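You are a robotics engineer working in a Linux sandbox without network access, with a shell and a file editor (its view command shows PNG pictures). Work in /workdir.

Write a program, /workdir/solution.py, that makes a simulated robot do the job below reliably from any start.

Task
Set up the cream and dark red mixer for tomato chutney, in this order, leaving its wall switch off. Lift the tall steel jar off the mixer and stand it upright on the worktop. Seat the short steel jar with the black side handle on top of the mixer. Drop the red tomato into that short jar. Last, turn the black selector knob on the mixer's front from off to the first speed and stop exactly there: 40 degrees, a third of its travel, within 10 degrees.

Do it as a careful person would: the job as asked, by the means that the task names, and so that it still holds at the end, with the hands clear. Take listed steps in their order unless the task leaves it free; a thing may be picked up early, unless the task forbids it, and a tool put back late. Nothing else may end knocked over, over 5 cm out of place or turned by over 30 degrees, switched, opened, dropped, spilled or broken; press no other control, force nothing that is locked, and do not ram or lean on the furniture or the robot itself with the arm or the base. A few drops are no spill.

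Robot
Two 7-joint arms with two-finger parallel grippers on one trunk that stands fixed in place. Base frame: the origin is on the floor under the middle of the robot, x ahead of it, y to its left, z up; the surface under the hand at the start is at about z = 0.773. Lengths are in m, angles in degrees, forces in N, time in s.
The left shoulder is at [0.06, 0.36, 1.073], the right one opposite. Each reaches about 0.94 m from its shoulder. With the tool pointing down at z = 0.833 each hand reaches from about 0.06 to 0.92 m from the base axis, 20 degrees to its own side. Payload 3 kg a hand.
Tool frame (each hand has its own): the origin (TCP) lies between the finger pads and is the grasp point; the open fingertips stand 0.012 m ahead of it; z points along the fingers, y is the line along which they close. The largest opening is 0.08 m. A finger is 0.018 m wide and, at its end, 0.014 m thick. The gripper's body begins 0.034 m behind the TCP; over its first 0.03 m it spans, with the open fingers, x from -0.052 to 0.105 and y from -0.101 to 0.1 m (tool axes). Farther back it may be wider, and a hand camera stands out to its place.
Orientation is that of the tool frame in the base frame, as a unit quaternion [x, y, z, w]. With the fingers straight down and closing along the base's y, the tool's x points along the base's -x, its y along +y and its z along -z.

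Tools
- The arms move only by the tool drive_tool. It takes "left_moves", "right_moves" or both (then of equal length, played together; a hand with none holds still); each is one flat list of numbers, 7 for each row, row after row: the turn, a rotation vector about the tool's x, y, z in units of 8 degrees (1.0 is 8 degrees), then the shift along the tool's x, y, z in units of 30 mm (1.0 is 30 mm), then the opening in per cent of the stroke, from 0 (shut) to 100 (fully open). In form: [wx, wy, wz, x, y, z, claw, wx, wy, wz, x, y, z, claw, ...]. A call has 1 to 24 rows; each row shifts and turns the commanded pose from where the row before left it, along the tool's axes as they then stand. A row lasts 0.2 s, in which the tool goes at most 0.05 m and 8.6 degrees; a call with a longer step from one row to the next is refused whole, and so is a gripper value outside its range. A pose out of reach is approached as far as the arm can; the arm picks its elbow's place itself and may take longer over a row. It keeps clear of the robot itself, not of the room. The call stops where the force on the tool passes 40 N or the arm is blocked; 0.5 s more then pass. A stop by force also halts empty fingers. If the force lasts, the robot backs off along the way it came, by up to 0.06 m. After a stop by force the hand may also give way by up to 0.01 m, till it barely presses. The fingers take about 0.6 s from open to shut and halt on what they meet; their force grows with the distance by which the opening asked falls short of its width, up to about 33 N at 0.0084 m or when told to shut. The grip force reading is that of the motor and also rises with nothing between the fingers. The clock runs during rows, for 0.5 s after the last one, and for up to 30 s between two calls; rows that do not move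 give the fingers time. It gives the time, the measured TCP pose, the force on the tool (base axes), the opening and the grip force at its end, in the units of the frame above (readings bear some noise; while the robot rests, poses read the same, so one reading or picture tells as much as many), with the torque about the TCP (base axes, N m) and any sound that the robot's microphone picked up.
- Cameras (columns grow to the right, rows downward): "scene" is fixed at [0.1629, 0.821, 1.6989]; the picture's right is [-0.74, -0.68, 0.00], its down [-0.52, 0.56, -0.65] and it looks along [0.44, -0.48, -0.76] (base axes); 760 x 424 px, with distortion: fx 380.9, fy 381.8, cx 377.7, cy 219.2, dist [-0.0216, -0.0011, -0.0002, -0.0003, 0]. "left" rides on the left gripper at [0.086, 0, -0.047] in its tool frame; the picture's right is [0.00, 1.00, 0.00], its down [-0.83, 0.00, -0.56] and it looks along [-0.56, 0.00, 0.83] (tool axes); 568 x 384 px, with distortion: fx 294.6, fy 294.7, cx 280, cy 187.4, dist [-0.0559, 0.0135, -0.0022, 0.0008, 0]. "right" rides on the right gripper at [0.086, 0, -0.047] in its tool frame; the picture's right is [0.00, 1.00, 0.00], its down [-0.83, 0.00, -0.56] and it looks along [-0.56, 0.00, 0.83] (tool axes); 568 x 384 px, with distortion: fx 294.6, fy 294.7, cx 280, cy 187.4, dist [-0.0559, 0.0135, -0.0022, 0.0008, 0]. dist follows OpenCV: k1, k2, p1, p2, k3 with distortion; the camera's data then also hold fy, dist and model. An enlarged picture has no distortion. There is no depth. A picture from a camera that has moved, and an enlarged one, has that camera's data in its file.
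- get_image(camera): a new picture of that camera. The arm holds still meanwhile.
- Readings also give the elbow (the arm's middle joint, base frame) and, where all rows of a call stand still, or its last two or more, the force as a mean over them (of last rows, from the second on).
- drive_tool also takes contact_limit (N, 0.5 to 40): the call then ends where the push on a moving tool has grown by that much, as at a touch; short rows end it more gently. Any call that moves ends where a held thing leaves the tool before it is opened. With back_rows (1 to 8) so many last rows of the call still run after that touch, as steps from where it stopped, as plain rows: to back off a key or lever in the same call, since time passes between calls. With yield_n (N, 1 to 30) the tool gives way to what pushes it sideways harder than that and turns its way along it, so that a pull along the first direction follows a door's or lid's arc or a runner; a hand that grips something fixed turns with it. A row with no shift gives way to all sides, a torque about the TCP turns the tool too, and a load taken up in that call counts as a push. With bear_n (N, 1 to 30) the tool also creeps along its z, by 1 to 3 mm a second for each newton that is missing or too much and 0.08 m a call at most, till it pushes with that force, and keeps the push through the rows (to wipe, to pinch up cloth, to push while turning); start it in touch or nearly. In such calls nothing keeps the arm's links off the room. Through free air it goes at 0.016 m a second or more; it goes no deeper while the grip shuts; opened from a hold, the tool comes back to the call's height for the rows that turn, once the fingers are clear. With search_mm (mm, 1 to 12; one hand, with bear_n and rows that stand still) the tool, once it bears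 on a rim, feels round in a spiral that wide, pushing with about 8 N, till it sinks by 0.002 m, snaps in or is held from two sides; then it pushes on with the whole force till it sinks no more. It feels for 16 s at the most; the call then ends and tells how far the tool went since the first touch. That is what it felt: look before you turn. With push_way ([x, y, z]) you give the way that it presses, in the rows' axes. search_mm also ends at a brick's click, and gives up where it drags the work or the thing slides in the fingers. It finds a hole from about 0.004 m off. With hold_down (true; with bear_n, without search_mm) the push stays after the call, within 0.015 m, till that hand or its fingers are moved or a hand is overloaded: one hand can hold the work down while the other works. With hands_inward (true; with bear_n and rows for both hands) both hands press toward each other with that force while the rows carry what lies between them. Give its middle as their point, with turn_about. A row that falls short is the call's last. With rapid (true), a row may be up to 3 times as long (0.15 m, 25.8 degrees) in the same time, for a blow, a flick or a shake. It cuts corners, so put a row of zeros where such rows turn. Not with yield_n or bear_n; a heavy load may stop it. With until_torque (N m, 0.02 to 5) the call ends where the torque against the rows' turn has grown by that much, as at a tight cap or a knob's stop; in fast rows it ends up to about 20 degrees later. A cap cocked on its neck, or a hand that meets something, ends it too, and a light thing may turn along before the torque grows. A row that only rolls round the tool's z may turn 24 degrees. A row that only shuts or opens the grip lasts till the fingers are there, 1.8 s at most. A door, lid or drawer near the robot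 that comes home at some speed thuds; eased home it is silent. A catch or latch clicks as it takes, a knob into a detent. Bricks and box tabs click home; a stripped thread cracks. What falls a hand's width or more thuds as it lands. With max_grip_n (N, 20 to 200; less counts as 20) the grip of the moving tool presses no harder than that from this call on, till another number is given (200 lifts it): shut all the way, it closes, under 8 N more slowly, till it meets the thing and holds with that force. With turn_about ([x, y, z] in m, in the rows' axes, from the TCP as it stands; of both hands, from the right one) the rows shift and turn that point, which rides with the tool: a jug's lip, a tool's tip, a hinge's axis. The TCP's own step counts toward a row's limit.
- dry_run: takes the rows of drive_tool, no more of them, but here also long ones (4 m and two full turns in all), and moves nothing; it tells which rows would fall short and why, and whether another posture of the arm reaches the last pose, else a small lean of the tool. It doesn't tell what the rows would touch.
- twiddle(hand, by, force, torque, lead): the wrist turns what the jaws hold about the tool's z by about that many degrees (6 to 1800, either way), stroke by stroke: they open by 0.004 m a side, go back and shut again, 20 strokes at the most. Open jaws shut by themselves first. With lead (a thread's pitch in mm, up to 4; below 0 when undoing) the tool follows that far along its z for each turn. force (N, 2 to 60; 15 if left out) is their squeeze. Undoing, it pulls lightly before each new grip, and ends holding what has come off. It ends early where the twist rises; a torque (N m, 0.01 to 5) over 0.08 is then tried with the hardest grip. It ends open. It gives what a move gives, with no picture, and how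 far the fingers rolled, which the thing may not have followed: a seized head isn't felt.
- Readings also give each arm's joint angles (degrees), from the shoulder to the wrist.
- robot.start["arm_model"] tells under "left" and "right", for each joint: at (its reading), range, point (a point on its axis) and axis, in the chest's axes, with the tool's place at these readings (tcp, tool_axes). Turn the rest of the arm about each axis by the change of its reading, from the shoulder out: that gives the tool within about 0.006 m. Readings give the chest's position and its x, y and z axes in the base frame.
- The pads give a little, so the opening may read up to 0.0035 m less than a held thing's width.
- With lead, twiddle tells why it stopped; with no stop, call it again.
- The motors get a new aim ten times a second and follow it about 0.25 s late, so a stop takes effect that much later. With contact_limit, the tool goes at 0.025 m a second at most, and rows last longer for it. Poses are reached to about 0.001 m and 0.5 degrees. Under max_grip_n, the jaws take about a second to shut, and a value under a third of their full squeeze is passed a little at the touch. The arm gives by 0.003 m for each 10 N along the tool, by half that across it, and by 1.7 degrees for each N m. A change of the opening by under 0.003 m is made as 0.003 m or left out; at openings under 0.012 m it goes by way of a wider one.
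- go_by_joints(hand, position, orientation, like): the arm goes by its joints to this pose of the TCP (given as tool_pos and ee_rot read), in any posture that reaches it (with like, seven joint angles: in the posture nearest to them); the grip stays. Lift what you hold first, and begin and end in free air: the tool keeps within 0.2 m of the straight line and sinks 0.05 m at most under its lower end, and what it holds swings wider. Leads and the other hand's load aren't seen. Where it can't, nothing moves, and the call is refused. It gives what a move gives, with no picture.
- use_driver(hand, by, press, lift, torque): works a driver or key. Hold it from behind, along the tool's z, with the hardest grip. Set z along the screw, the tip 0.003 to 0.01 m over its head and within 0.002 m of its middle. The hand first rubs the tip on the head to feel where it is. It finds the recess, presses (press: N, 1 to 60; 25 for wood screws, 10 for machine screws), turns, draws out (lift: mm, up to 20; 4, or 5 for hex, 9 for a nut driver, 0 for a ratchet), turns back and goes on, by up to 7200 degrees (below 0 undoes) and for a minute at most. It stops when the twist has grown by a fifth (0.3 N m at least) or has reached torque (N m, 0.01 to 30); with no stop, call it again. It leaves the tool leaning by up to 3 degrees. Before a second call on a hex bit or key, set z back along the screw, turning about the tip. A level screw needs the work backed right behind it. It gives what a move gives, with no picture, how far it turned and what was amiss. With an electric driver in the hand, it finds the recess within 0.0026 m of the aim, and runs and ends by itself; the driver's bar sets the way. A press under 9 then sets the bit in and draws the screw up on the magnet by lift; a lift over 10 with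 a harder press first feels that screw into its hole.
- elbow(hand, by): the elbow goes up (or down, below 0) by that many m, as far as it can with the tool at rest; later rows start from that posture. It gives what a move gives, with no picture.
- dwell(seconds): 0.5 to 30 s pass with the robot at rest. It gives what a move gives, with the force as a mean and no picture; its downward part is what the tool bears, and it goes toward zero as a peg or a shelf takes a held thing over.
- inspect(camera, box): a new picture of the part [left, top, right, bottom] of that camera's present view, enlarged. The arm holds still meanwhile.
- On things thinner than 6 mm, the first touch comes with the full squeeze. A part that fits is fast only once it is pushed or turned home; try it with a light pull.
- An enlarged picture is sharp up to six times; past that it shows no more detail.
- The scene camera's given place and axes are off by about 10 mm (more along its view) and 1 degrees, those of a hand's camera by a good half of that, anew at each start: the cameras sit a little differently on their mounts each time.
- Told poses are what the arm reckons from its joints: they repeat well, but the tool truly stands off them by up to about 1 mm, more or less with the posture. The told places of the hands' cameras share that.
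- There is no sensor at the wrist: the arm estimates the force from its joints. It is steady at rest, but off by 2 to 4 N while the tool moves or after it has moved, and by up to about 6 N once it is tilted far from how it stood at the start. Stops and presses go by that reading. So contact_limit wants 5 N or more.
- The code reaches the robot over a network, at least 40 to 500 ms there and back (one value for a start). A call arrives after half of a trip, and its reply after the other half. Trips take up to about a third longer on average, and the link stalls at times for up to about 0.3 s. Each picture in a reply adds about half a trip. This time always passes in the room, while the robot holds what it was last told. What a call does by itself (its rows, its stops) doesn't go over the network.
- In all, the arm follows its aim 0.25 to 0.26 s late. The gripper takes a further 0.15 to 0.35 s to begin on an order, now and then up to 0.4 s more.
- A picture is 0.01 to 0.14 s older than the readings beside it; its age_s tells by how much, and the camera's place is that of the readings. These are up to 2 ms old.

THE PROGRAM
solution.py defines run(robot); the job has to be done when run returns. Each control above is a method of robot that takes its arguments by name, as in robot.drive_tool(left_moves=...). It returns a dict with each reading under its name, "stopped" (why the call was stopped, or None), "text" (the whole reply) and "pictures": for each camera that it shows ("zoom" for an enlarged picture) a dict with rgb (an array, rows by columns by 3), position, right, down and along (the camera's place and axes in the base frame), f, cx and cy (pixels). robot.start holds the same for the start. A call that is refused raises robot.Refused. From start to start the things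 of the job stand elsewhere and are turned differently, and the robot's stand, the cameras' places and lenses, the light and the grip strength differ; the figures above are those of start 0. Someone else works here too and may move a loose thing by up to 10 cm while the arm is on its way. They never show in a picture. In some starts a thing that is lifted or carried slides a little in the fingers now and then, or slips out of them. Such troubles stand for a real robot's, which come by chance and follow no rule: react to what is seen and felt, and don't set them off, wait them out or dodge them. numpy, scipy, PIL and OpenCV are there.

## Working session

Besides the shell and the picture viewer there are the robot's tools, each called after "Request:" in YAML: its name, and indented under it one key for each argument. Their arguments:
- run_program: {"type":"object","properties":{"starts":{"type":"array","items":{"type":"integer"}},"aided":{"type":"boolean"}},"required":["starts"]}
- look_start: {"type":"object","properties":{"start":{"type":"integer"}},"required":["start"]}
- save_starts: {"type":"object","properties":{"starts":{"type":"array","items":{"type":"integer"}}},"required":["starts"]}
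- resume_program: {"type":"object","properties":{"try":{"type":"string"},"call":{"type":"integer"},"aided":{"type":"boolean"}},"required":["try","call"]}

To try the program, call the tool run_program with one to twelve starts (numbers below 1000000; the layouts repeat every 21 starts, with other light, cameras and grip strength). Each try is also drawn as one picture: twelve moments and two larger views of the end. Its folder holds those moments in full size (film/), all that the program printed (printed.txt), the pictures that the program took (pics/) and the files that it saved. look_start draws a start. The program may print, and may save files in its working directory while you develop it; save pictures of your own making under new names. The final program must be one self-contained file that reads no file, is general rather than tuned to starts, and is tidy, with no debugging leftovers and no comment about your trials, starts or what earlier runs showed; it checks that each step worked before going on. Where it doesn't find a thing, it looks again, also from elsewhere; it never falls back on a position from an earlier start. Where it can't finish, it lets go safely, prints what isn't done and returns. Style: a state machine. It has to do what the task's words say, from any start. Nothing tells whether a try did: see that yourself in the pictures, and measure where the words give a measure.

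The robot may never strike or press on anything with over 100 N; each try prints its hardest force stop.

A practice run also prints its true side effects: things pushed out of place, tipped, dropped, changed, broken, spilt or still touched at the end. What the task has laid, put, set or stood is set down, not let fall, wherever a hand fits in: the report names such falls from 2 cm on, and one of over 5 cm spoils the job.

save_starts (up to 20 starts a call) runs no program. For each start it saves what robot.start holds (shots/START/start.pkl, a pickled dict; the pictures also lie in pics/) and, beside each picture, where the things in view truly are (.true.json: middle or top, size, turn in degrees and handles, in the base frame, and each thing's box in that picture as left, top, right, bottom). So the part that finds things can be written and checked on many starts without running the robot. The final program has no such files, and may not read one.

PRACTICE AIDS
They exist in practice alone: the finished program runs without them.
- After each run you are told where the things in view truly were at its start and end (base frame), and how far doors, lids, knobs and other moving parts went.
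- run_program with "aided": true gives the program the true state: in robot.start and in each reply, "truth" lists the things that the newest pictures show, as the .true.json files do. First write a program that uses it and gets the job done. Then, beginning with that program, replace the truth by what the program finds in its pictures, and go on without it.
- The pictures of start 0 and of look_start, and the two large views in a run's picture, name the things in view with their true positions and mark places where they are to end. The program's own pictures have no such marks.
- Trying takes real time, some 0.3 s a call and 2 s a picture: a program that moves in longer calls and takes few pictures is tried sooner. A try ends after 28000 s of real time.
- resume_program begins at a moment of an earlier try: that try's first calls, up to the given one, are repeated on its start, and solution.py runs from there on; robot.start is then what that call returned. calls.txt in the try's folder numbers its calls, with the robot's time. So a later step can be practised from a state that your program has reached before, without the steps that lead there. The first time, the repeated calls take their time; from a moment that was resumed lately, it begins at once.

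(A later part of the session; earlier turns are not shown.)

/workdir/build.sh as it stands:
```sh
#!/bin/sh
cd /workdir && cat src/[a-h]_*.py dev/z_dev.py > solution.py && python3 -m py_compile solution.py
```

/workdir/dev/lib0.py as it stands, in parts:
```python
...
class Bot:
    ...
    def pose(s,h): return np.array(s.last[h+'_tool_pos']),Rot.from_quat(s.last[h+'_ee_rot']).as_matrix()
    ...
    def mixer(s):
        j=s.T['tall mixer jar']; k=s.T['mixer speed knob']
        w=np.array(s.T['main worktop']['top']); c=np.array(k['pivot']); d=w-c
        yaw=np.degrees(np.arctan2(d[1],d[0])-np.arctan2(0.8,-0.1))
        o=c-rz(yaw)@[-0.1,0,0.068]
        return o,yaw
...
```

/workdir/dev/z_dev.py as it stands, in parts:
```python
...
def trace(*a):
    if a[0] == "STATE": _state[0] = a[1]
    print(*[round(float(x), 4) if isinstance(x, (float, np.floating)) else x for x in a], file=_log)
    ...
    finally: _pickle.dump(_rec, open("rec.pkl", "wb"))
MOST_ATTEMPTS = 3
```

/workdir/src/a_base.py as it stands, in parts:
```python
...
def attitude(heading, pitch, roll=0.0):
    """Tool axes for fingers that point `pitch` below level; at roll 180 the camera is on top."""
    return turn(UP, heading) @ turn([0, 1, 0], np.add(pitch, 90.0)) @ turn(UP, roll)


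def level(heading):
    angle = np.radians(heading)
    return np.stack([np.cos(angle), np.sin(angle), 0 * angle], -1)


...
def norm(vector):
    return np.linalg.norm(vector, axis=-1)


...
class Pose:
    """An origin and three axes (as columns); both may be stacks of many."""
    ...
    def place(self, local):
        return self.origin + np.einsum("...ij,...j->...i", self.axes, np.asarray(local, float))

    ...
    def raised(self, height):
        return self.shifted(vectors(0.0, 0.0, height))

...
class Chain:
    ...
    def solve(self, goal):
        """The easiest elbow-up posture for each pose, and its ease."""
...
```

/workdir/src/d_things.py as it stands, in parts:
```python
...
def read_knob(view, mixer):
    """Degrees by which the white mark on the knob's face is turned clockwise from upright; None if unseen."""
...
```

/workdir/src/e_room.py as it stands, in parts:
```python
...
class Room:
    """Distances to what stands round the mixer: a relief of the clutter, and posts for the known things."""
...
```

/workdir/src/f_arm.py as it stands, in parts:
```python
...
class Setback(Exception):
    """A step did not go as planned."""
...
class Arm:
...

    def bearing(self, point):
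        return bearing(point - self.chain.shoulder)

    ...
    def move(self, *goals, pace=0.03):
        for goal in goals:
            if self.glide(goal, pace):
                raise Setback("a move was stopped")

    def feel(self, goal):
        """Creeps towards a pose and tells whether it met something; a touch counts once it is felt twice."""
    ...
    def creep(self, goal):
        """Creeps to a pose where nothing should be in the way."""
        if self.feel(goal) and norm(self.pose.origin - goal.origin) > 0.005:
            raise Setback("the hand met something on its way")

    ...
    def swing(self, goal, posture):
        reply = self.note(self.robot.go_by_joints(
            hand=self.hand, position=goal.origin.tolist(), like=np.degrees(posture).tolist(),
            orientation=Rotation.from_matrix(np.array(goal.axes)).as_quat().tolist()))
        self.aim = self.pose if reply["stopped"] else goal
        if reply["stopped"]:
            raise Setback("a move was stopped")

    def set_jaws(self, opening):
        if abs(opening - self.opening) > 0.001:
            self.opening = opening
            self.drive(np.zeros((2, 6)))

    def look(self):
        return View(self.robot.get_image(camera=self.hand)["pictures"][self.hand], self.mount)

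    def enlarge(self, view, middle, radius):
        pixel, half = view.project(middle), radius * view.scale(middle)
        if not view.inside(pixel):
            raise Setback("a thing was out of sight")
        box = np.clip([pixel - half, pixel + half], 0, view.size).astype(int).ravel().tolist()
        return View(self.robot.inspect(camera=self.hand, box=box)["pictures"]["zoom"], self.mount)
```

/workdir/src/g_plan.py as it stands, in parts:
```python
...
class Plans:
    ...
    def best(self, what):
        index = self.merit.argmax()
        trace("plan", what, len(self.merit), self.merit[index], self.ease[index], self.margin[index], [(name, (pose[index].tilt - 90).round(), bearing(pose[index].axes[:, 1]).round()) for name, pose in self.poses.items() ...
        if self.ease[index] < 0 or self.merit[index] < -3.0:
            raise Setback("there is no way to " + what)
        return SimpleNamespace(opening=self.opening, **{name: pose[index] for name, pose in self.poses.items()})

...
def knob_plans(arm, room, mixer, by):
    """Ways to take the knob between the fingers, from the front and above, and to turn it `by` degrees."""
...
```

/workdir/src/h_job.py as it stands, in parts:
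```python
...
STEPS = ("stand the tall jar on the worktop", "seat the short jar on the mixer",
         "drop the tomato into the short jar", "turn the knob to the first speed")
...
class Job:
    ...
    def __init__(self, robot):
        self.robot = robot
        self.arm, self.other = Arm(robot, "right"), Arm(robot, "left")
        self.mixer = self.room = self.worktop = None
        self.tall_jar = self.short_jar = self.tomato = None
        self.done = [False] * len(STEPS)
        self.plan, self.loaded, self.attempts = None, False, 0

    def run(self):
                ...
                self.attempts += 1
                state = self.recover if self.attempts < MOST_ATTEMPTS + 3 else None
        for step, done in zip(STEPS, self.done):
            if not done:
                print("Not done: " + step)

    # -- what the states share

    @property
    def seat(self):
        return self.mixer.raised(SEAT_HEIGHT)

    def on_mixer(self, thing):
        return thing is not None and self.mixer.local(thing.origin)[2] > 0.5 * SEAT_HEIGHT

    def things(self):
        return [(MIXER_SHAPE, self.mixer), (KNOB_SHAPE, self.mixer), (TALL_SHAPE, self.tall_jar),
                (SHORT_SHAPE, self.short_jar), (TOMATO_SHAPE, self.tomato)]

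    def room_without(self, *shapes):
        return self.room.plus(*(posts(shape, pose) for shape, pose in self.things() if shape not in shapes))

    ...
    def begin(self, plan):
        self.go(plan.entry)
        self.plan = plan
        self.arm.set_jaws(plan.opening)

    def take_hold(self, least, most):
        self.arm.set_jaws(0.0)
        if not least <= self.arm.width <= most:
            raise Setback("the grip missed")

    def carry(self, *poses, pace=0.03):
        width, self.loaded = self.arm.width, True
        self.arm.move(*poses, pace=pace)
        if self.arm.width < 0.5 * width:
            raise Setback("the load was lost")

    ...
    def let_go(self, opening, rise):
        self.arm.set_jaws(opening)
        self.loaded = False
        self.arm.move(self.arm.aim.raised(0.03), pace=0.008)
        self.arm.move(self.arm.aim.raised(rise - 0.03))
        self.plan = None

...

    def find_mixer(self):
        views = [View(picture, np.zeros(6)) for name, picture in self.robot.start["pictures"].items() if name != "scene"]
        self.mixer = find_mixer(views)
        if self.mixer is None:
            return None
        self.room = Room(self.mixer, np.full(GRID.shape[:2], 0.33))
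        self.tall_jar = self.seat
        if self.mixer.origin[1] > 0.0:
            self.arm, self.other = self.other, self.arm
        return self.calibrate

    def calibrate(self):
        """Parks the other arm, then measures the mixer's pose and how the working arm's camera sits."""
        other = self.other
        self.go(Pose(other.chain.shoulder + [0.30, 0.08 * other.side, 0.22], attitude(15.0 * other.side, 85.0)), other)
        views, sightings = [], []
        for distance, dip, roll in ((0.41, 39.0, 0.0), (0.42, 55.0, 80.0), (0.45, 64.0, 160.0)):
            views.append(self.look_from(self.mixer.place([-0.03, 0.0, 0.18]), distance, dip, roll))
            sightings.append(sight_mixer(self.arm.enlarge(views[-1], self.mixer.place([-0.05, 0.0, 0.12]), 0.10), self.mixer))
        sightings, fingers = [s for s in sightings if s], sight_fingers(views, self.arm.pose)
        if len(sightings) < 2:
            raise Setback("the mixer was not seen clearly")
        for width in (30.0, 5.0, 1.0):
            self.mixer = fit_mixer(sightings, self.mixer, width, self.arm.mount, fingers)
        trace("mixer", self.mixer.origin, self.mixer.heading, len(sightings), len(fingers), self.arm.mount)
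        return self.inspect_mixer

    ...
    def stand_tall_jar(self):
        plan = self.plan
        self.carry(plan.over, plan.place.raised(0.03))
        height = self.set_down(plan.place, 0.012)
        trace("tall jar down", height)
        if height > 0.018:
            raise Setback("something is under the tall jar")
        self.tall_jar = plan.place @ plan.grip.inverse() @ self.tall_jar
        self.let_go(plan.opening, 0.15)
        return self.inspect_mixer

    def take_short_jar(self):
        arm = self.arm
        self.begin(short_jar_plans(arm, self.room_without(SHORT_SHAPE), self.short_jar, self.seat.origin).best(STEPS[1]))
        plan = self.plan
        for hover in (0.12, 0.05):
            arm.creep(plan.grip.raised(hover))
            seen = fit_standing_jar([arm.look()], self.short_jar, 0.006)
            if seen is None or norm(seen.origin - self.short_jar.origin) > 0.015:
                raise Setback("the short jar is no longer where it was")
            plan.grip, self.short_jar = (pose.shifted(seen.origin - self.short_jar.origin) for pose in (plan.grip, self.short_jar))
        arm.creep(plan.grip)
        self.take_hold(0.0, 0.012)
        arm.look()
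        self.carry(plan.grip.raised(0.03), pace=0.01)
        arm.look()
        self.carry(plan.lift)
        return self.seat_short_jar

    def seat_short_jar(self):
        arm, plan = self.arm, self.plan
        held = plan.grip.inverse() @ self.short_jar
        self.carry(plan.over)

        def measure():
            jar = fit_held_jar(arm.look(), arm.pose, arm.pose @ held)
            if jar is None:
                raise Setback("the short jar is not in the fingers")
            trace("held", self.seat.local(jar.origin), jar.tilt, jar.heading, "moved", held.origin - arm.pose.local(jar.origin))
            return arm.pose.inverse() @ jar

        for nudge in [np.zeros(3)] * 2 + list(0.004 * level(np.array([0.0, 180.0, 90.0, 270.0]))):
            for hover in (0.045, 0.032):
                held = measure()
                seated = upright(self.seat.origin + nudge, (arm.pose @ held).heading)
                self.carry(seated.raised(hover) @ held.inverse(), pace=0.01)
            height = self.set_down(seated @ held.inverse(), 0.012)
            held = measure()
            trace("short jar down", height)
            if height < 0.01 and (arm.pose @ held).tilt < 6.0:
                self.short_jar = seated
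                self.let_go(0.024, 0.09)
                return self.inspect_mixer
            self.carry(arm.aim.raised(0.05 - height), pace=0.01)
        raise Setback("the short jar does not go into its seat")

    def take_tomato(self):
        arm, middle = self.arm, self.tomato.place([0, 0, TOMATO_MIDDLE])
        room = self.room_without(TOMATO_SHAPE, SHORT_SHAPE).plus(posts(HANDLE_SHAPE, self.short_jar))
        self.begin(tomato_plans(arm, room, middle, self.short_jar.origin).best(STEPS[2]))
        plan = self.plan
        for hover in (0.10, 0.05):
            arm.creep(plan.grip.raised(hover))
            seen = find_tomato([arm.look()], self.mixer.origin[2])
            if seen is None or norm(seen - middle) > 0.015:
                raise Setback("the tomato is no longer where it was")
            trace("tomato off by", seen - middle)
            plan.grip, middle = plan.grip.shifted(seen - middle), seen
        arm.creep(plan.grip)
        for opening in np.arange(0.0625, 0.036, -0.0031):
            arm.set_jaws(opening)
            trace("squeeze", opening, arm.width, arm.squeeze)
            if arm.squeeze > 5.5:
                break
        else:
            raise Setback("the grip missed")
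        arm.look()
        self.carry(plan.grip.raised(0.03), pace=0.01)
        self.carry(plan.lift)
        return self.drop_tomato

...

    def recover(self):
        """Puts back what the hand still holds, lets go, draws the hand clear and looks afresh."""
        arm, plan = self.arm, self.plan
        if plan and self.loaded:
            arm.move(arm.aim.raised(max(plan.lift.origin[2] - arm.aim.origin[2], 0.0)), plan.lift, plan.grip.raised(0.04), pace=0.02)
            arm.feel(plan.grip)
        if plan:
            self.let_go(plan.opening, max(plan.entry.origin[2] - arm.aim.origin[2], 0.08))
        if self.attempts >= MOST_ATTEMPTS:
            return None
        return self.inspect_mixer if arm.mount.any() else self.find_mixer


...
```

```bash
cd /workdir && python3 - <<'EOF'
import re
p='src/h_job.py'; s=open(p).read()
def rep(a,b):
    global s
    assert s.count(a)==1,(a,s.count(a))
    s=s.replace(a,b)
rep('''        self.plan, self.loaded, self.attempts = None, False, 0
''','''        self.plan, self.loaded, self.attempts, self.knob = None, False, 0, 0.0
''')
rep('''        width, self.loaded = self.arm.width, True
        self.arm.move(*poses, pace=pace)
        if self.arm.width < 0.5 * width:
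''','''        self.loaded = True
        self.arm.move(*poses, pace=pace)
        if not self.arm.holding:
''')
rep(s[s.index('    def find_mixer(self):'):s.index('    def calibrate(self):')],'''    def find_mixer(self):
        """Looks for the mixer with both hands' cameras, from elsewhere at each attempt, and picks the nearer arm."""
        arms = self.arm, self.other
        for arm in arms if self.attempts else ():
            heading = arm.side * (25.0 * (self.attempts % 3) - 15.0)
            lookout = Pose(arm.chain.shoulder + 0.44 * level(heading) + 0.2 * UP, attitude(heading, 85.0))
            arm.swing(lookout, arm.chain.solve(lookout)[0])
        self.mixer = find_mixer([arm.look() for arm in arms])
        if self.mixer is None:
            raise Setback("the mixer was not seen")
        self.room, self.tall_jar = Room(self.mixer, np.full(GRID.shape[:2], 0.33)), self.seat
        self.arm, self.other = sorted(arms, key=lambda arm: -arm.side * self.mixer.origin[1])
        return self.calibrate

''')
rep('''        self.carry(plan.over, plan.place.raised(0.03))
''','''        self.carry(plan.over)
''')
rep('''        self.take_hold(0.0, 0.012)
        arm.look()
        self.carry(plan.grip.raised(0.03), pace=0.01)
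        arm.look()
''','''        self.take_hold(0.001, 0.012)
        self.carry(plan.grip.raised(0.03), pace=0.01)
''')
rep(s[s.index('        for opening in np.arange(0.0625'):s.index('    def recover(self):')],'''        for opening in np.arange(0.0505, 0.039, -0.0015):
            # The jaws press hard when they start from a touch, so each firmer try begins from open.
            arm.set_jaws(STROKE)
            arm.set_jaws(opening)
            trace("squeeze", opening, arm.width, arm.squeeze)
            if arm.squeeze > 4.5:
                break
        else:
            raise Setback("the grip missed")
        self.carry(plan.grip.raised(0.03), pace=0.01)
        self.carry(plan.lift)
        return self.drop_tomato

    def drop_tomato(self):
        arm, plan = self.arm, self.plan
        self.carry(plan.over)
        if arm.feel(plan.place) and norm(arm.pose.origin - plan.place.origin) > 0.012:
            raise Setback("the tomato met the jar's rim")
        self.tomato = None
        self.let_go(arm.opening + 0.009, 0.08)
        return self.inspect_mixer

    def turn_knob(self):
        arm = self.arm

        def read():
            angle = read_knob(arm.enlarge(arm.look(), self.mixer.place(KNOB_FACE), 0.03), self.mixer)
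            trace("knob at", angle)
            if angle is None:
                raise Setback("the knob's mark was not seen")
            return angle

        self.begin(knob_plans(arm, self.room_without(KNOB_SHAPE), self.mixer, FIRST_SPEED - self.knob).best(STEPS[3]))
        plan = self.plan
        arm.creep(plan.near)
        expected, self.knob = self.knob, read()
        if abs(self.knob - expected) < 5.0:
            arm.creep(plan.grip)
            self.take_hold(0.025, 0.045)
            arm.move(plan.turned, pace=0.005)
            arm.set_jaws(plan.opening)
            arm.move(plan.clear, pace=0.01)
            self.knob = read()
        if abs(self.knob - FIRST_SPEED) > 6.0:
            raise Setback("the knob stands at %.0f degrees" % self.knob)
        self.let_go(plan.opening, 0.2)
        self.done[3] = True
        return None

''')
rep('''        if plan and self.loaded:
''','''        if plan and self.loaded and arm.holding:
''')
open(p,'w').write(s)
p='src/f_arm.py'; s=open(p).read()
rep('''    def bearing(self, point):
''','''    @property
    def holding(self):
        return self.width > 0.001 and self.squeeze > 1.0

    def bearing(self, point):
''')
open(p,'w').write(s)
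EOF
sed -i 's/^MOST_ATTEMPTS = 3/MOST_ATTEMPTS = 4/' dev/z_dev.py; ./build.sh; grep -h '"ripe tomato"' -A12 shots/*/pics/*scene.true.json | tr -d ' \n' | grep -o '"size":\[[^]]*\]' | sort | uniq -c
```

```text
      2 "size":[0.036,0.04,0.043]
     12 "size":[0.038,0.038,0.175]
      6 "size":[0.046,0.046,0.042]
     21 "size":[0.052,0.052,0.046]
      1 "size":[0.054,0.055,0.075]
     11 "size":[0.064,0.02,0.286]
      2 "size":[0.072,0.005,0.27]
      3 "size":[0.078,0.079,0.031]
      5 "size":[0.104,0.018,0.175]
     16 "size":[0.104,0.104]
     13 "size":[0.108,0.103,0.086]
      6 "size":[0.116,0.116,0.042]
      1 "size":[0.12,0.12,0.156]
     18 "size":[0.14,0.14,0.042]
     21 "size":[0.156,0.103,0.105]
     21 "size":[0.181,0.126,0.17]
      6 "size":[0.2,0.2,0.182]
     19 "size":[0.356,0.202,0.066]
     16 "size":[0.38,0.19,0.13]
     20 "size":[0.7,1.9]
```

Request:
run_program:
  starts: [0,2,3,5,6,7,8,9]
  aided: true

```text
start 0: the program ran to its end; ended at 332 s after 179 calls; force stops 0; side effects: none; picture: runs/031_start0/film.png
truly, at the start (base frame, m): tall mixer jar middle [0.861, -0.07, 1.018], turned 7.0 degrees; main worktop top [0.545, 0.698, 0.773], turned 7.0 degrees; small mixer jar middle [0.64, -0.106, 0.826], turned 91.0 degrees; ripe tomato middle [0.448, 0.106, 0.791], turned -83.0 degrees; mixer speed knob middle [0.726, -0.086, 0.841], turned to 0.0 degrees (shut 0.0, open 120.0); kadhi ladle middle [0.908, 0.379, 1.248], turned -83.0 degrees; tall mixer jar lid middle [0.837, -0.073, 1.125], turned 7.0 degrees; flour sieve middle [0.893, 0.495, 1.303], turned -83.0 degrees; pressure cooker lid middle [0.622, -0.447, 1.069], turned 157.0 degrees; puri press lid middle [0.6, 0.375, 0.897], turned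 to 110.0 degrees (shut 0.0, open 110.0); brass pestle middle [0.692, 0.212, 0.861], turned 7.0 degrees; coconut scraper crank middle [0.878, 0.314, 0.913], turned to -0.4 degrees (shut 0.0, open 360.0); pressure cooker middle [0.633, -0.452, 0.97], turned 157.0 degrees; bhaji masher middle [0.878, 0.611, 1.256], turned -83.0 degrees; brass mortar middle [0.58, 0.229, 0.816], turned 7.0 degrees; peeled chikoo middle [0.688, 0.349, 0.796], turned 4.0 degrees
truly, at the end (base frame, m): tall mixer jar middle [0.361, 0.202, 0.858], turned 34.0 degrees; main worktop top [0.545, 0.698, 0.773], turned 7.0 degrees; small mixer jar middle [0.822, -0.052, 0.986], turned 124.0 degrees; ripe tomato middle [0.433, 0.324, 0.795], turned 169.0 degrees; mixer speed knob middle [0.726, -0.086, 0.841], turned to 0.0 degrees (shut 0.0, open 120.0); tall mixer jar lid middle [0.34, 0.188, 0.965], turned 34.0 degrees
truly, parts that move: mixer speed knob turns from 0 (shut) to 120 (open) degrees: 0 at the start, 0 to 0 on the way, 0 at the end; puri press lid turns from 0 (shut) to 110 (open) degrees: 110 at the start, 110 to 110 on the way, 110 at the end; coconut scraper crank turns from 0 (shut) to 360 (open) degrees: -0.4 at the start, -0.4 to -0.4 on the way, -0.4 at the end; mixer wall switch turns from -11 (shut) to 11 (open) degrees: -11 at the start, -11 to -11 on the way, -11 at the end; mixer coupler turns from 0 (shut) to 360 (open) degrees: 0 at the start, 0 to 0 on the way, 0 at the end; top ladle drawer slides from 0 (shut) to 430 (open) mm: 31.4 at the start, 31.4 to 31.4 on the way, 31.4 at the end; large burner knob turns from 0 (shut) to 160 (open) degrees: 0 at the start, 0 to 0 on the way, 0 at the end
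Setback in take_tomato: a move was stopped
Setback in take_tomato: there is no way to drop the tomato into the short jar
Setback in take_tomato: there is no way to drop the tomato into the short jar
Setback in take_tomato: there is no way to drop the tomato into the short jar
Not done: drop the tomato into the short jar
Not done: turn the knob to the first speed

start 2: the program ran to its end; ended at 307 s after 153 calls; force stops 0; side effects: none; picture: runs/031_start2/film.png
truly, at the start (base frame, m): tall mixer jar middle [0.797, -0.192, 1.029], turned -4.0 degrees; main worktop top [0.635, 0.623, 0.784], turned -4.0 degrees; small mixer jar middle [0.416, 0.118, 0.837], turned -129.0 degrees; mixer jar seat top [0.772, -0.19, 0.944], turned -4.0 degrees; ripe tomato middle [0.482, -0.121, 0.802], turned -58.0 degrees; mixer speed knob middle [0.661, -0.181, 0.852], turned to 0.0 degrees (shut 0.0, open 120.0); tall mixer jar lid middle [0.772, -0.19, 1.136], turned -4.0 degrees; pressure cooker lid middle [0.489, -0.515, 1.08], turned 146.0 degrees; puri press lid middle [0.627, 0.296, 0.908], turned to 110.0 degrees (shut 0.0, open 110.0); pressure cooker middle [0.499, -0.522, 0.981], turned 146.0 degrees; mixer grinder plug middle [0.919, -0.342, 0.959], turned -94.0 degrees; kadhi ladle middle [0.929, 0.239, 1.259], turned -94.0 degrees; mixer grinder middle [0.772, -0.19, 0.875], turned -94.0 degrees; mixer wall switch middle [0.907, -0.421, 0.963], turned to -11.0 degrees (shut -11.0, open 11.0); brass pestle middle [0.686, 0.118, 0.872], turned -4.0 degrees; brass mortar middle [0.579, 0.156, 0.827], turned -4.0 degrees
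truly, at the end (base frame, m): tall mixer jar middle [0.444, -0.321, 0.869], turned 3.0 degrees; main worktop top [0.635, 0.623, 0.784], turned -4.0 degrees; small mixer jar middle [0.763, -0.211, 0.997], turned -114.0 degrees; mixer jar seat top [0.772, -0.19, 0.944], turned -4.0 degrees; ripe tomato middle [0.753, -0.181, 0.996], turned -144.0 degrees; mixer speed knob middle [0.661, -0.181, 0.852], turned to 40.0 degrees (shut 0.0, open 120.0); mixer grinder middle [0.772, -0.19, 0.875], turned -94.0 degrees; tall mixer jar lid middle [0.419, -0.323, 0.976], turned 3.0 degrees; peppercorn cup middle [0.737, -0.007, 0.822], turned 1.0 degrees; mixer grinder plug middle [0.919, -0.342, 0.959], turned -94.0 degrees; mixer wall switch middle [0.907, -0.421, 0.963], turned to -11.0 degrees (shut -11.0, open 11.0); brass pestle middle [0.686, 0.118, 0.872], turned -4.0 degrees; mixer grinder cord middle [0.904, -0.297, 0.82]; brass mortar middle [0.579, 0.156, 0.827], turned -4.0 degrees
truly, parts that move: mixer speed knob turns from 0 (shut) to 120 (open) degrees: 0 at the start, 0 to 40 on the way, 40 at the end; puri press lid turns from 0 (shut) to 110 (open) degrees: 110 at the start, 110 to 110 on the way, 110 at the end; mixer wall switch turns from -11 (shut) to 11 (open) degrees: -11 at the start, -11 to -11 on the way, -11 at the end; coconut scraper crank turns from 0 (shut) to 360 (open) degrees: -0.4 at the start, -0.4 to -0.4 on the way, -0.4 at the end; large burner knob turns from 0 (shut) to 160 (open) degrees: 0 at the start, 0 to 0 on the way, 0 at the end; top ladle drawer slides from 0 (shut) to 430 (open) mm: 0 at the start, 0 to 0 on the way, 0 at the end; mixer coupler turns from 0 (shut) to 360 (open) degrees: -0 at the start, -0 to -0 on the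 way, -0 at the end; middle ladle drawer slides from 0 (shut) to 430 (open) mm: 0 at the start, 0 to 0 on the way, 0 at the end

start 3: the program ran to its end; ended at 476 s after 221 calls; force stops 0; side effects: ripe tomato broken; picture: runs/031_start3/film.png
truly, at the start (base frame, m): tall mixer jar middle [0.859, -0.198, 1.024], turned -2.0 degrees; small mixer jar middle [0.478, -0.027, 0.832], turned 152.0 degrees; mixer jar seat top [0.835, -0.198, 0.939], turned -2.0 degrees; ripe tomato middle [0.369, -0.272, 0.797], turned 106.0 degrees; mixer speed knob middle [0.723, -0.195, 0.847], turned to 0.0 degrees (shut 0.0, open 120.0); puri press lid middle [0.665, 0.28, 0.903], turned to 110.0 degrees (shut 0.0, open 110.0); brass pestle middle [0.733, 0.105, 0.867], turned -2.0 degrees; brass mortar middle [0.624, 0.138, 0.822], turned -2.0 degrees; coconut scraper crank middle [0.931, 0.179, 0.919], turned to -0.4 degrees (shut 0.0, open 360.0); pressure cooker lid middle [0.569, -0.537, 1.075], turned 148.0 degrees; peeled chikoo middle [0.748, 0.241, 0.803], turned -5.0 degrees; tall mixer jar lid middle [0.835, -0.198, 1.131], turned -2.0 degrees; small steel bowl middle [0.757, 0.246, 0.795], turned 86.0 degrees; peppercorn cup middle [0.79, -0.016, 0.817], turned 4.0 degrees; pressure cooker middle [0.579, -0.543, 0.976], turned 148.0 degrees; coconut scraper middle [0.914, 0.14, 0.857], turned 178.0 degrees
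truly, at the end (base frame, m): tall mixer jar middle [0.403, 0.128, 0.864], turned 27.0 degrees; small mixer jar middle [0.827, -0.177, 0.992], turned 114.0 degrees; mixer jar seat top [0.835, -0.198, 0.939], turned -2.0 degrees; ripe tomato middle [0.855, -0.195, 0.995], turned -119.0 degrees; mixer speed knob middle [0.723, -0.195, 0.847], turned to 40.6 degrees (shut 0.0, open 120.0); mixer grinder middle [0.835, -0.198, 0.87], turned -92.0 degrees; peppercorn cup middle [0.79, -0.016, 0.817], turned 4.0 degrees; mixer grinder plug middle [0.989, -0.342, 0.954], turned -92.0 degrees; pressure cooker lid middle [0.569, -0.537, 1.075], turned 148.0 degrees; brass pestle middle [0.733, 0.105, 0.867], turned -2.0 degrees; mixer wall switch middle [0.981, -0.422, 0.959], turned to -11.0 degrees (shut -11.0, open 11.0); pressure cooker middle [0.579, -0.543, 0.976], turned 148.0 degrees; mixer grinder cord middle [0.971, -0.298, 0.815]; brass mortar middle [0.624, 0.138, 0.822], turned -2.0 degrees
truly, parts that move: mixer speed knob turns from 0 (shut) to 120 (open) degrees: 0 at the start, 0 to 40.8 on the way, 40.6 at the end; puri press lid turns from 0 (shut) to 110 (open) degrees: 110 at the start, 110 to 110 on the way, 110 at the end; coconut scraper crank turns from 0 (shut) to 360 (open) degrees: -0.4 at the start, -0.4 to -0.4 on the way, -0.4 at the end; mixer wall switch turns from -11 (shut) to 11 (open) degrees: -11 at the start, -11 to -11 on the way, -11 at the end; mixer coupler turns from 0 (shut) to 360 (open) degrees: 0 at the start, 0 to 0 on the way, 0 at the end
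Setback in take_short_jar: the short jar is no longer where it was
Setback in take_tomato: the load was lost

start 5: the program ran to its end; ended at 408 s after 183 calls; force stops 0; side effects: none; picture: runs/031_start5/film.png
truly, at the start (base frame, m): tall mixer jar middle [0.846, -0.383, 1.014], turned -5.0 degrees; main worktop top [0.686, 0.432, 0.769], turned -5.0 degrees; small mixer jar middle [0.549, -0.261, 0.822], turned 53.0 degrees; mixer jar seat top [0.822, -0.381, 0.929], turned -5.0 degrees; ripe tomato middle [0.368, -0.182, 0.787], turned 158.0 degrees; mixer speed knob middle [0.711, -0.372, 0.837], turned to 0.0 degrees (shut 0.0, open 120.0); puri press lid middle [0.677, 0.105, 0.893], turned to 110.0 degrees (shut 0.0, open 110.0); tall mixer jar lid middle [0.822, -0.381, 1.12], turned -5.0 degrees; pressure cooker lid middle [0.539, -0.706, 1.064], turned 145.0 degrees; brass mortar middle [0.629, -0.035, 0.812], turned -5.0 degrees; kadhi ladle middle [0.98, 0.048, 1.244], turned -95.0 degrees; pressure cooker middle [0.548, -0.713, 0.966], turned 145.0 degrees; brass pestle middle [0.736, -0.073, 0.856], turned -5.0 degrees; small mixer jar lid middle [0.463, 0.149, 0.79], turned -5.0 degrees
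truly, at the end (base frame, m): tall mixer jar middle [0.459, -0.015, 0.854], turned 52.0 degrees; main worktop top [0.686, 0.432, 0.769], turned -5.0 degrees; small mixer jar middle [0.814, -0.357, 0.982], turned 100.0 degrees; mixer jar seat top [0.822, -0.381, 0.929], turned -4.0 degrees; ripe tomato middle [0.836, -0.378, 0.984], turned -87.0 degrees; mixer speed knob middle [0.711, -0.373, 0.837], turned to 40.4 degrees (shut 0.0, open 120.0); mixer grinder middle [0.822, -0.381, 0.86], turned -94.0 degrees; peppercorn cup middle [0.787, -0.198, 0.807], turned 1.0 degrees; mixer grinder plug middle [0.968, -0.533, 0.944], turned -95.0 degrees; pressure cooker lid middle [0.539, -0.706, 1.064], turned 145.0 degrees; mixer wall switch middle [0.956, -0.612, 0.948], turned to -11.0 degrees (shut -11.0, open 11.0); brass pestle middle [0.736, -0.073, 0.856], turned -5.0 degrees; pressure cooker middle [0.548, -0.713, 0.966], turned 145.0 degrees; mixer grinder cord middle [0.953, -0.488, 0.805]; tall mixer jar lid middle [0.444, -0.035, 0.96], turned 52.0 degrees; brass mortar middle [0.629, -0.035, 0.812], turned -5.0 degrees
truly, parts that move: mixer speed knob turns from 0 (shut) to 120 (open) degrees: 0 at the start, 0 to 40.4 on the way, 40.4 at the end; puri press lid turns from 0 (shut) to 110 (open) degrees: 110 at the start, 110 to 110 on the way, 110 at the end; mixer wall switch turns from -11 (shut) to 11 (open) degrees: -11 at the start, -11 to -11 on the way, -11 at the end; coconut scraper crank turns from 0 (shut) to 360 (open) degrees: -0.4 at the start, -0.4 to -0.4 on the way, -0.4 at the end; mixer coupler turns from 0 (shut) to 360 (open) degrees: 0 at the start, 0 to 0 on the way, -0 at the end

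start 6: the program ran to its end; ended at 321 s after 156 calls; force stops 0; side effects: none; picture: runs/031_start6/film.png
truly, at the start (base frame, m): tall mixer jar middle [0.86, -0.05, 1.026], turned 4.0 degrees; main worktop top [0.577, 0.732, 0.781], turned 4.0 degrees; small mixer jar middle [0.55, -0.13, 0.833], turned 154.0 degrees; mixer jar seat top [0.836, -0.052, 0.941], turned 4.0 degrees; ripe tomato middle [0.342, 0.166, 0.799], turned 113.0 degrees; mixer speed knob middle [0.725, -0.06, 0.849], turned to 0.0 degrees (shut 0.0, open 120.0); pressure cooker lid middle [0.606, -0.416, 1.076], turned 154.0 degrees; puri press lid middle [0.619, 0.406, 0.904], turned to 110.0 degrees (shut 0.0, open 110.0); tall mixer jar lid middle [0.836, -0.052, 1.132], turned 4.0 degrees; pressure cooker middle [0.616, -0.421, 0.978], turned 154.0 degrees; brass mortar middle [0.592, 0.261, 0.824], turned 4.0 degrees; brass pestle middle [0.704, 0.24, 0.868], turned 4.0 degrees; peeled chikoo middle [0.705, 0.376, 0.804], turned 1.0 degrees; small mixer jar lid middle [0.4, 0.418, 0.802], turned 4.0 degrees; small steel bowl middle [0.714, 0.382, 0.796], turned 92.0 degrees; coconut scraper crank middle [0.894, 0.333, 0.92], turned to -0.4 degrees (shut 0.0, open 360.0)
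truly, at the end (base frame, m): tall mixer jar middle [0.524, 0.124, 0.866], turned 0.0 degrees; main worktop top [0.577, 0.732, 0.781], turned 4.0 degrees; small mixer jar middle [0.825, -0.071, 0.993], turned -122.0 degrees; mixer jar seat top [0.836, -0.052, 0.941], turned 4.0 degrees; ripe tomato middle [0.827, -0.035, 0.999], turned 171.0 degrees; mixer speed knob middle [0.725, -0.06, 0.849], turned to 40.7 degrees (shut 0.0, open 120.0); mixer grinder middle [0.836, -0.052, 0.872], turned -86.0 degrees; tall mixer jar lid middle [0.499, 0.124, 0.972], turned 0.0 degrees; mixer grinder plug middle [1.004, -0.179, 0.956], turned -86.0 degrees; peppercorn cup middle [0.774, 0.124, 0.818], turned 10.0 degrees; pressure cooker lid middle [0.606, -0.416, 1.076], turned 154.0 degrees; mixer wall switch middle [1.004, -0.26, 0.96], turned to -11.0 degrees (shut -11.0, open 11.0); pressure cooker middle [0.616, -0.421, 0.978], turned 154.0 degrees; brass pestle middle [0.704, 0.24, 0.868], turned 4.0 degrees; mixer grinder cord middle [0.982, -0.137, 0.817]
truly, parts that move: mixer speed knob turns from 0 (shut) to 120 (open) degrees: 0 at the start, 0 to 41.4 on the way, 40.7 at the end; puri press lid turns from 0 (shut) to 110 (open) degrees: 110 at the start, 110 to 110 on the way, 110 at the end; coconut scraper crank turns from 0 (shut) to 360 (open) degrees: -0.4 at the start, -0.4 to -0.4 on the way, -0.4 at the end; mixer wall switch turns from -11 (shut) to 11 (open) degrees: -11 at the start, -11 to -11 on the way, -11 at the end; mixer coupler turns from 0 (shut) to 360 (open) degrees: 0 at the start, 0 to 0 on the way, 0 at the end; top ladle drawer slides from 0 (shut) to 430 (open) mm: 0 at the start, 0 to 0 on the way, 0 at the end

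start 7: the program ran to its end; ended at 498 s after 234 calls; force stops 0; side effects: none; picture: runs/031_start7/film.png
truly, at the start (base frame, m): tall mixer jar middle [0.928, -0.369, 1.018], turned -5.0 degrees; main worktop top [0.772, 0.447, 0.773], turned -5.0 degrees; small mixer jar middle [0.52, -0.357, 0.825], turned -159.0 degrees; ripe tomato middle [0.478, -0.119, 0.791], turned -144.0 degrees; mixer speed knob middle [0.792, -0.357, 0.841], turned to 0.0 degrees (shut 0.0, open 120.0)
truly, at the end (base frame, m): tall mixer jar middle [0.53, -0.501, 0.858], turned -21.0 degrees; main worktop top [0.772, 0.447, 0.773], turned -5.0 degrees; small mixer jar middle [0.91, -0.39, 0.985], turned -80.0 degrees; ripe tomato middle [0.92, -0.357, 0.987], turned -126.0 degrees; mixer speed knob middle [0.792, -0.357, 0.841], turned to 39.8 degrees (shut 0.0, open 120.0); mixer grinder middle [0.903, -0.367, 0.864], turned -95.0 degrees; tall mixer jar lid middle [0.508, -0.492, 0.964], turned -21.0 degrees; peppercorn cup middle [0.869, -0.183, 0.81], turned 1.0 degrees; mixer grinder plug middle [1.049, -0.52, 0.948], turned -95.0 degrees; pressure cooker lid middle [0.618, -0.69, 1.068], turned 145.0 degrees; brass pestle middle [0.819, -0.058, 0.86], turned -5.0 degrees; mixer wall switch middle [1.036, -0.599, 0.952], turned to -11.0 degrees (shut -11.0, open 11.0); pressure cooker middle [0.628, -0.697, 0.97], turned 145.0 degrees; mixer grinder cord middle [1.034, -0.474, 0.809]; brass mortar middle [0.712, -0.019, 0.816], turned -5.0 degrees
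truly, parts that move: mixer speed knob turns from 0 (shut) to 120 (open) degrees: 0 at the start, 0 to 39.8 on the way, 39.8 at the end; mixer wall switch turns from -11 (shut) to 11 (open) degrees: -11 at the start, -11 to -11 on the way, -11 at the end; coconut scraper crank turns from 0 (shut) to 360 (open) degrees: -0.4 at the start, -0.4 to -0.4 on the way, -0.4 at the end; top ladle drawer slides from 0 (shut) to 430 (open) mm: 67.2 at the start, 67.2 to 67.2 on the way, 67.2 at the end; mixer coupler turns from 0 (shut) to 360 (open) degrees: -0 at the start, -0 to -0 on the way, -0 at the end; puri press lid turns from 0 (shut) to 110 (open) degrees: 110 at the start, 110 to 110 on the way, 110 at the end
Setback in drop_tomato: a move was stopped
Setback in drop_tomato: a move was stopped

start 8: the program ran to its end; ended at 443 s after 216 calls; force stops 0; side effects: none; picture: runs/031_start8/film.png
truly, at the start (base frame, m): tall mixer jar middle [0.816, -0.235, 1.016], turned -3.0 degrees; main worktop top [0.64, 0.577, 0.771], turned -3.0 degrees; small mixer jar middle [0.395, -0.007, 0.823], turned -157.0 degrees; mixer jar seat top [0.792, -0.234, 0.931], turned -3.0 degrees; ripe tomato middle [0.27, -0.257, 0.789], turned -155.0 degrees; mixer speed knob middle [0.68, -0.227, 0.839], turned to 0.0 degrees (shut 0.0, open 120.0); tall mixer jar lid middle [0.792, -0.234, 1.122], turned -3.0 degrees; pressure cooker lid middle [0.515, -0.564, 1.066], turned 147.0 degrees; pressure cooker middle [0.525, -0.571, 0.968], turned 147.0 degrees; puri press lid middle [0.638, 0.249, 0.895], turned to 110.0 degrees (shut 0.0, open 110.0); mixer grinder middle [0.792, -0.234, 0.862], turned -93.0 degrees; kadhi ladle middle [0.941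, 0.198, 1.245], turned -93.0 degrees; mixer grinder plug middle [0.941, -0.383, 0.946], turned -93.0 degrees
truly, at the end (base frame, m): tall mixer jar middle [0.583, -0.055, 0.856], turned 17.0 degrees; main worktop top [0.64, 0.577, 0.771], turned -3.0 degrees; small mixer jar middle [0.77, -0.237, 0.983], turned -170.0 degrees; mixer jar seat top [0.792, -0.234, 0.931], turned -3.0 degrees; mixer speed knob middle [0.68, -0.227, 0.839], turned to 40.1 degrees (shut 0.0, open 120.0); tall mixer jar lid middle [0.559, -0.062, 0.962], turned 17.0 degrees; mixer grinder middle [0.792, -0.234, 0.862], turned -93.0 degrees; mixer grinder plug middle [0.941, -0.383, 0.946], turned -93.0 degrees; pressure cooker lid middle [0.515, -0.564, 1.066], turned 147.0 degrees; peppercorn cup middle [0.753, -0.051, 0.809], turned 2.0 degrees; pressure cooker middle [0.525, -0.571, 0.968], turned 147.0 degrees; mixer wall switch middle [0.93, -0.463, 0.95], turned to -11.0 degrees (shut -11.0, open 11.0); mixer grinder cord middle [0.925, -0.338, 0.807]; brass pestle middle [0.7, 0.072, 0.858], turned -3.0 degrees
truly, parts that move: mixer speed knob turns from 0 (shut) to 120 (open) degrees: 0 at the start, 0 to 40.1 on the way, 40.1 at the end; puri press lid turns from 0 (shut) to 110 (open) degrees: 110 at the start, 110 to 110 on the way, 110 at the end; mixer wall switch turns from -11 (shut) to 11 (open) degrees: -11 at the start, -11 to -11 on the way, -11 at the end; coconut scraper crank turns from 0 (shut) to 360 (open) degrees: -0.4 at the start, -0.4 to -0.4 on the way, -0.4 at the end; mixer coupler turns from 0 (shut) to 360 (open) degrees: -0 at the start, -0 to -0 on the way, -0 at the end; top ladle drawer slides from 0 (shut) to 430 (open) mm: 0 at the start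, 0 to 0 on the way, 0 at the end; large burner knob turns from 0 (shut) to 160 (open) degrees: 0 at the start, 0 to 0 on the way, 0 at the end; middle ladle drawer slides from 0 (shut) to 430 (open) mm: 81.9 at the start, 81.9 to 81.9 on the way, 81.9 at the end
Setback in take_tomato: the load was lost
Setback in take_tomato: a move was stopped

start 9: the program ran to its end; ended at 496 s after 252 calls; force stops 0; side effects: ripe tomato broken; cooker was pushed out of place; picture: runs/031_start9/film.png
truly, at the start (base frame, m): tall mixer jar middle [0.86, 0.08, 1.029], turned 5.0 degrees; main worktop top [0.563, 0.856, 0.783], turned 5.0 degrees; small mixer jar middle [0.581, 0.22, 0.836], turned 135.0 degrees; mixer jar seat top [0.836, 0.078, 0.943], turned 5.0 degrees; ripe tomato middle [0.398, 0.306, 0.801], turned 40.0 degrees; mixer speed knob middle [0.725, 0.067, 0.851], turned to 0.0 degrees (shut 0.0, open 120.0); tall mixer jar lid middle [0.836, 0.078, 1.135], turned 5.0 degrees; puri press lid middle [0.61, 0.532, 0.907], turned to 110.0 degrees (shut 0.0, open 110.0); pressure cooker lid middle [0.612, -0.291, 1.079], turned 155.0 degrees
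truly, at the end (base frame, m): tall mixer jar middle [0.435, -0.147, 0.869], turned 34.0 degrees; main worktop top [0.563, 0.856, 0.783], turned 5.0 degrees; small mixer jar middle [0.845, 0.099, 0.996], turned 71.0 degrees; mixer speed knob middle [0.725, 0.067, 0.851], turned to 40.3 degrees (shut 0.0, open 120.0); mixer grinder middle [0.836, 0.078, 0.874], turned -85.0 degrees; mixer grinder plug middle [1.006, -0.047, 0.958], turned -85.0 degrees; tall mixer jar lid middle [0.415, -0.16, 0.975], turned 33.0 degrees; peppercorn cup middle [0.77, 0.252, 0.821], turned 11.0 degrees; pressure cooker lid middle [0.592, -0.344, 1.079], turned -164.0 degrees; pressure cooker middle [0.602, -0.335, 0.981], turned -169.0 degrees; mixer wall switch middle [1.007, -0.128, 0.963], turned to -11.0 degrees (shut -11.0, open 11.0); mixer grinder cord middle [0.983, -0.005, 0.819]; brass pestle middle [0.699, 0.366, 0.871], turned 5.0 degrees
truly, parts that move: mixer speed knob turns from 0 (shut) to 120 (open) degrees: 0 at the start, 0 to 40.3 on the way, 40.3 at the end; puri press lid turns from 0 (shut) to 110 (open) degrees: 110 at the start, 110 to 110 on the way, 110 at the end; large burner knob turns from 0 (shut) to 160 (open) degrees: 0 at the start, 0 to 0 on the way, 0 at the end; mixer wall switch turns from -11 (shut) to 11 (open) degrees: -11 at the start, -11 to -11 on the way, -11 at the end; top ladle drawer slides from 0 (shut) to 430 (open) mm: 0 at the start, 0 to 0 on the way, 0 at the end; small burner knob turns from 0 (shut) to 160 (open) degrees: 0 at the start, 0 to 0 on the way, 0 at the end; mixer coupler turns from 0 (shut) to 360 (open) degrees: -0 at the start, -0 to -0 on the way, -0 at the end; coconut scraper crank turns from 0 (shut) to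 360 (open) degrees: -0.4 at the start, -0.4 to -0.4 on the way, -0.4 at the end
Setback in calibrate: no clear way was found
Setback in stand_tall_jar: something is under the tall jar
Setback in take_tomato: the load was lost
```

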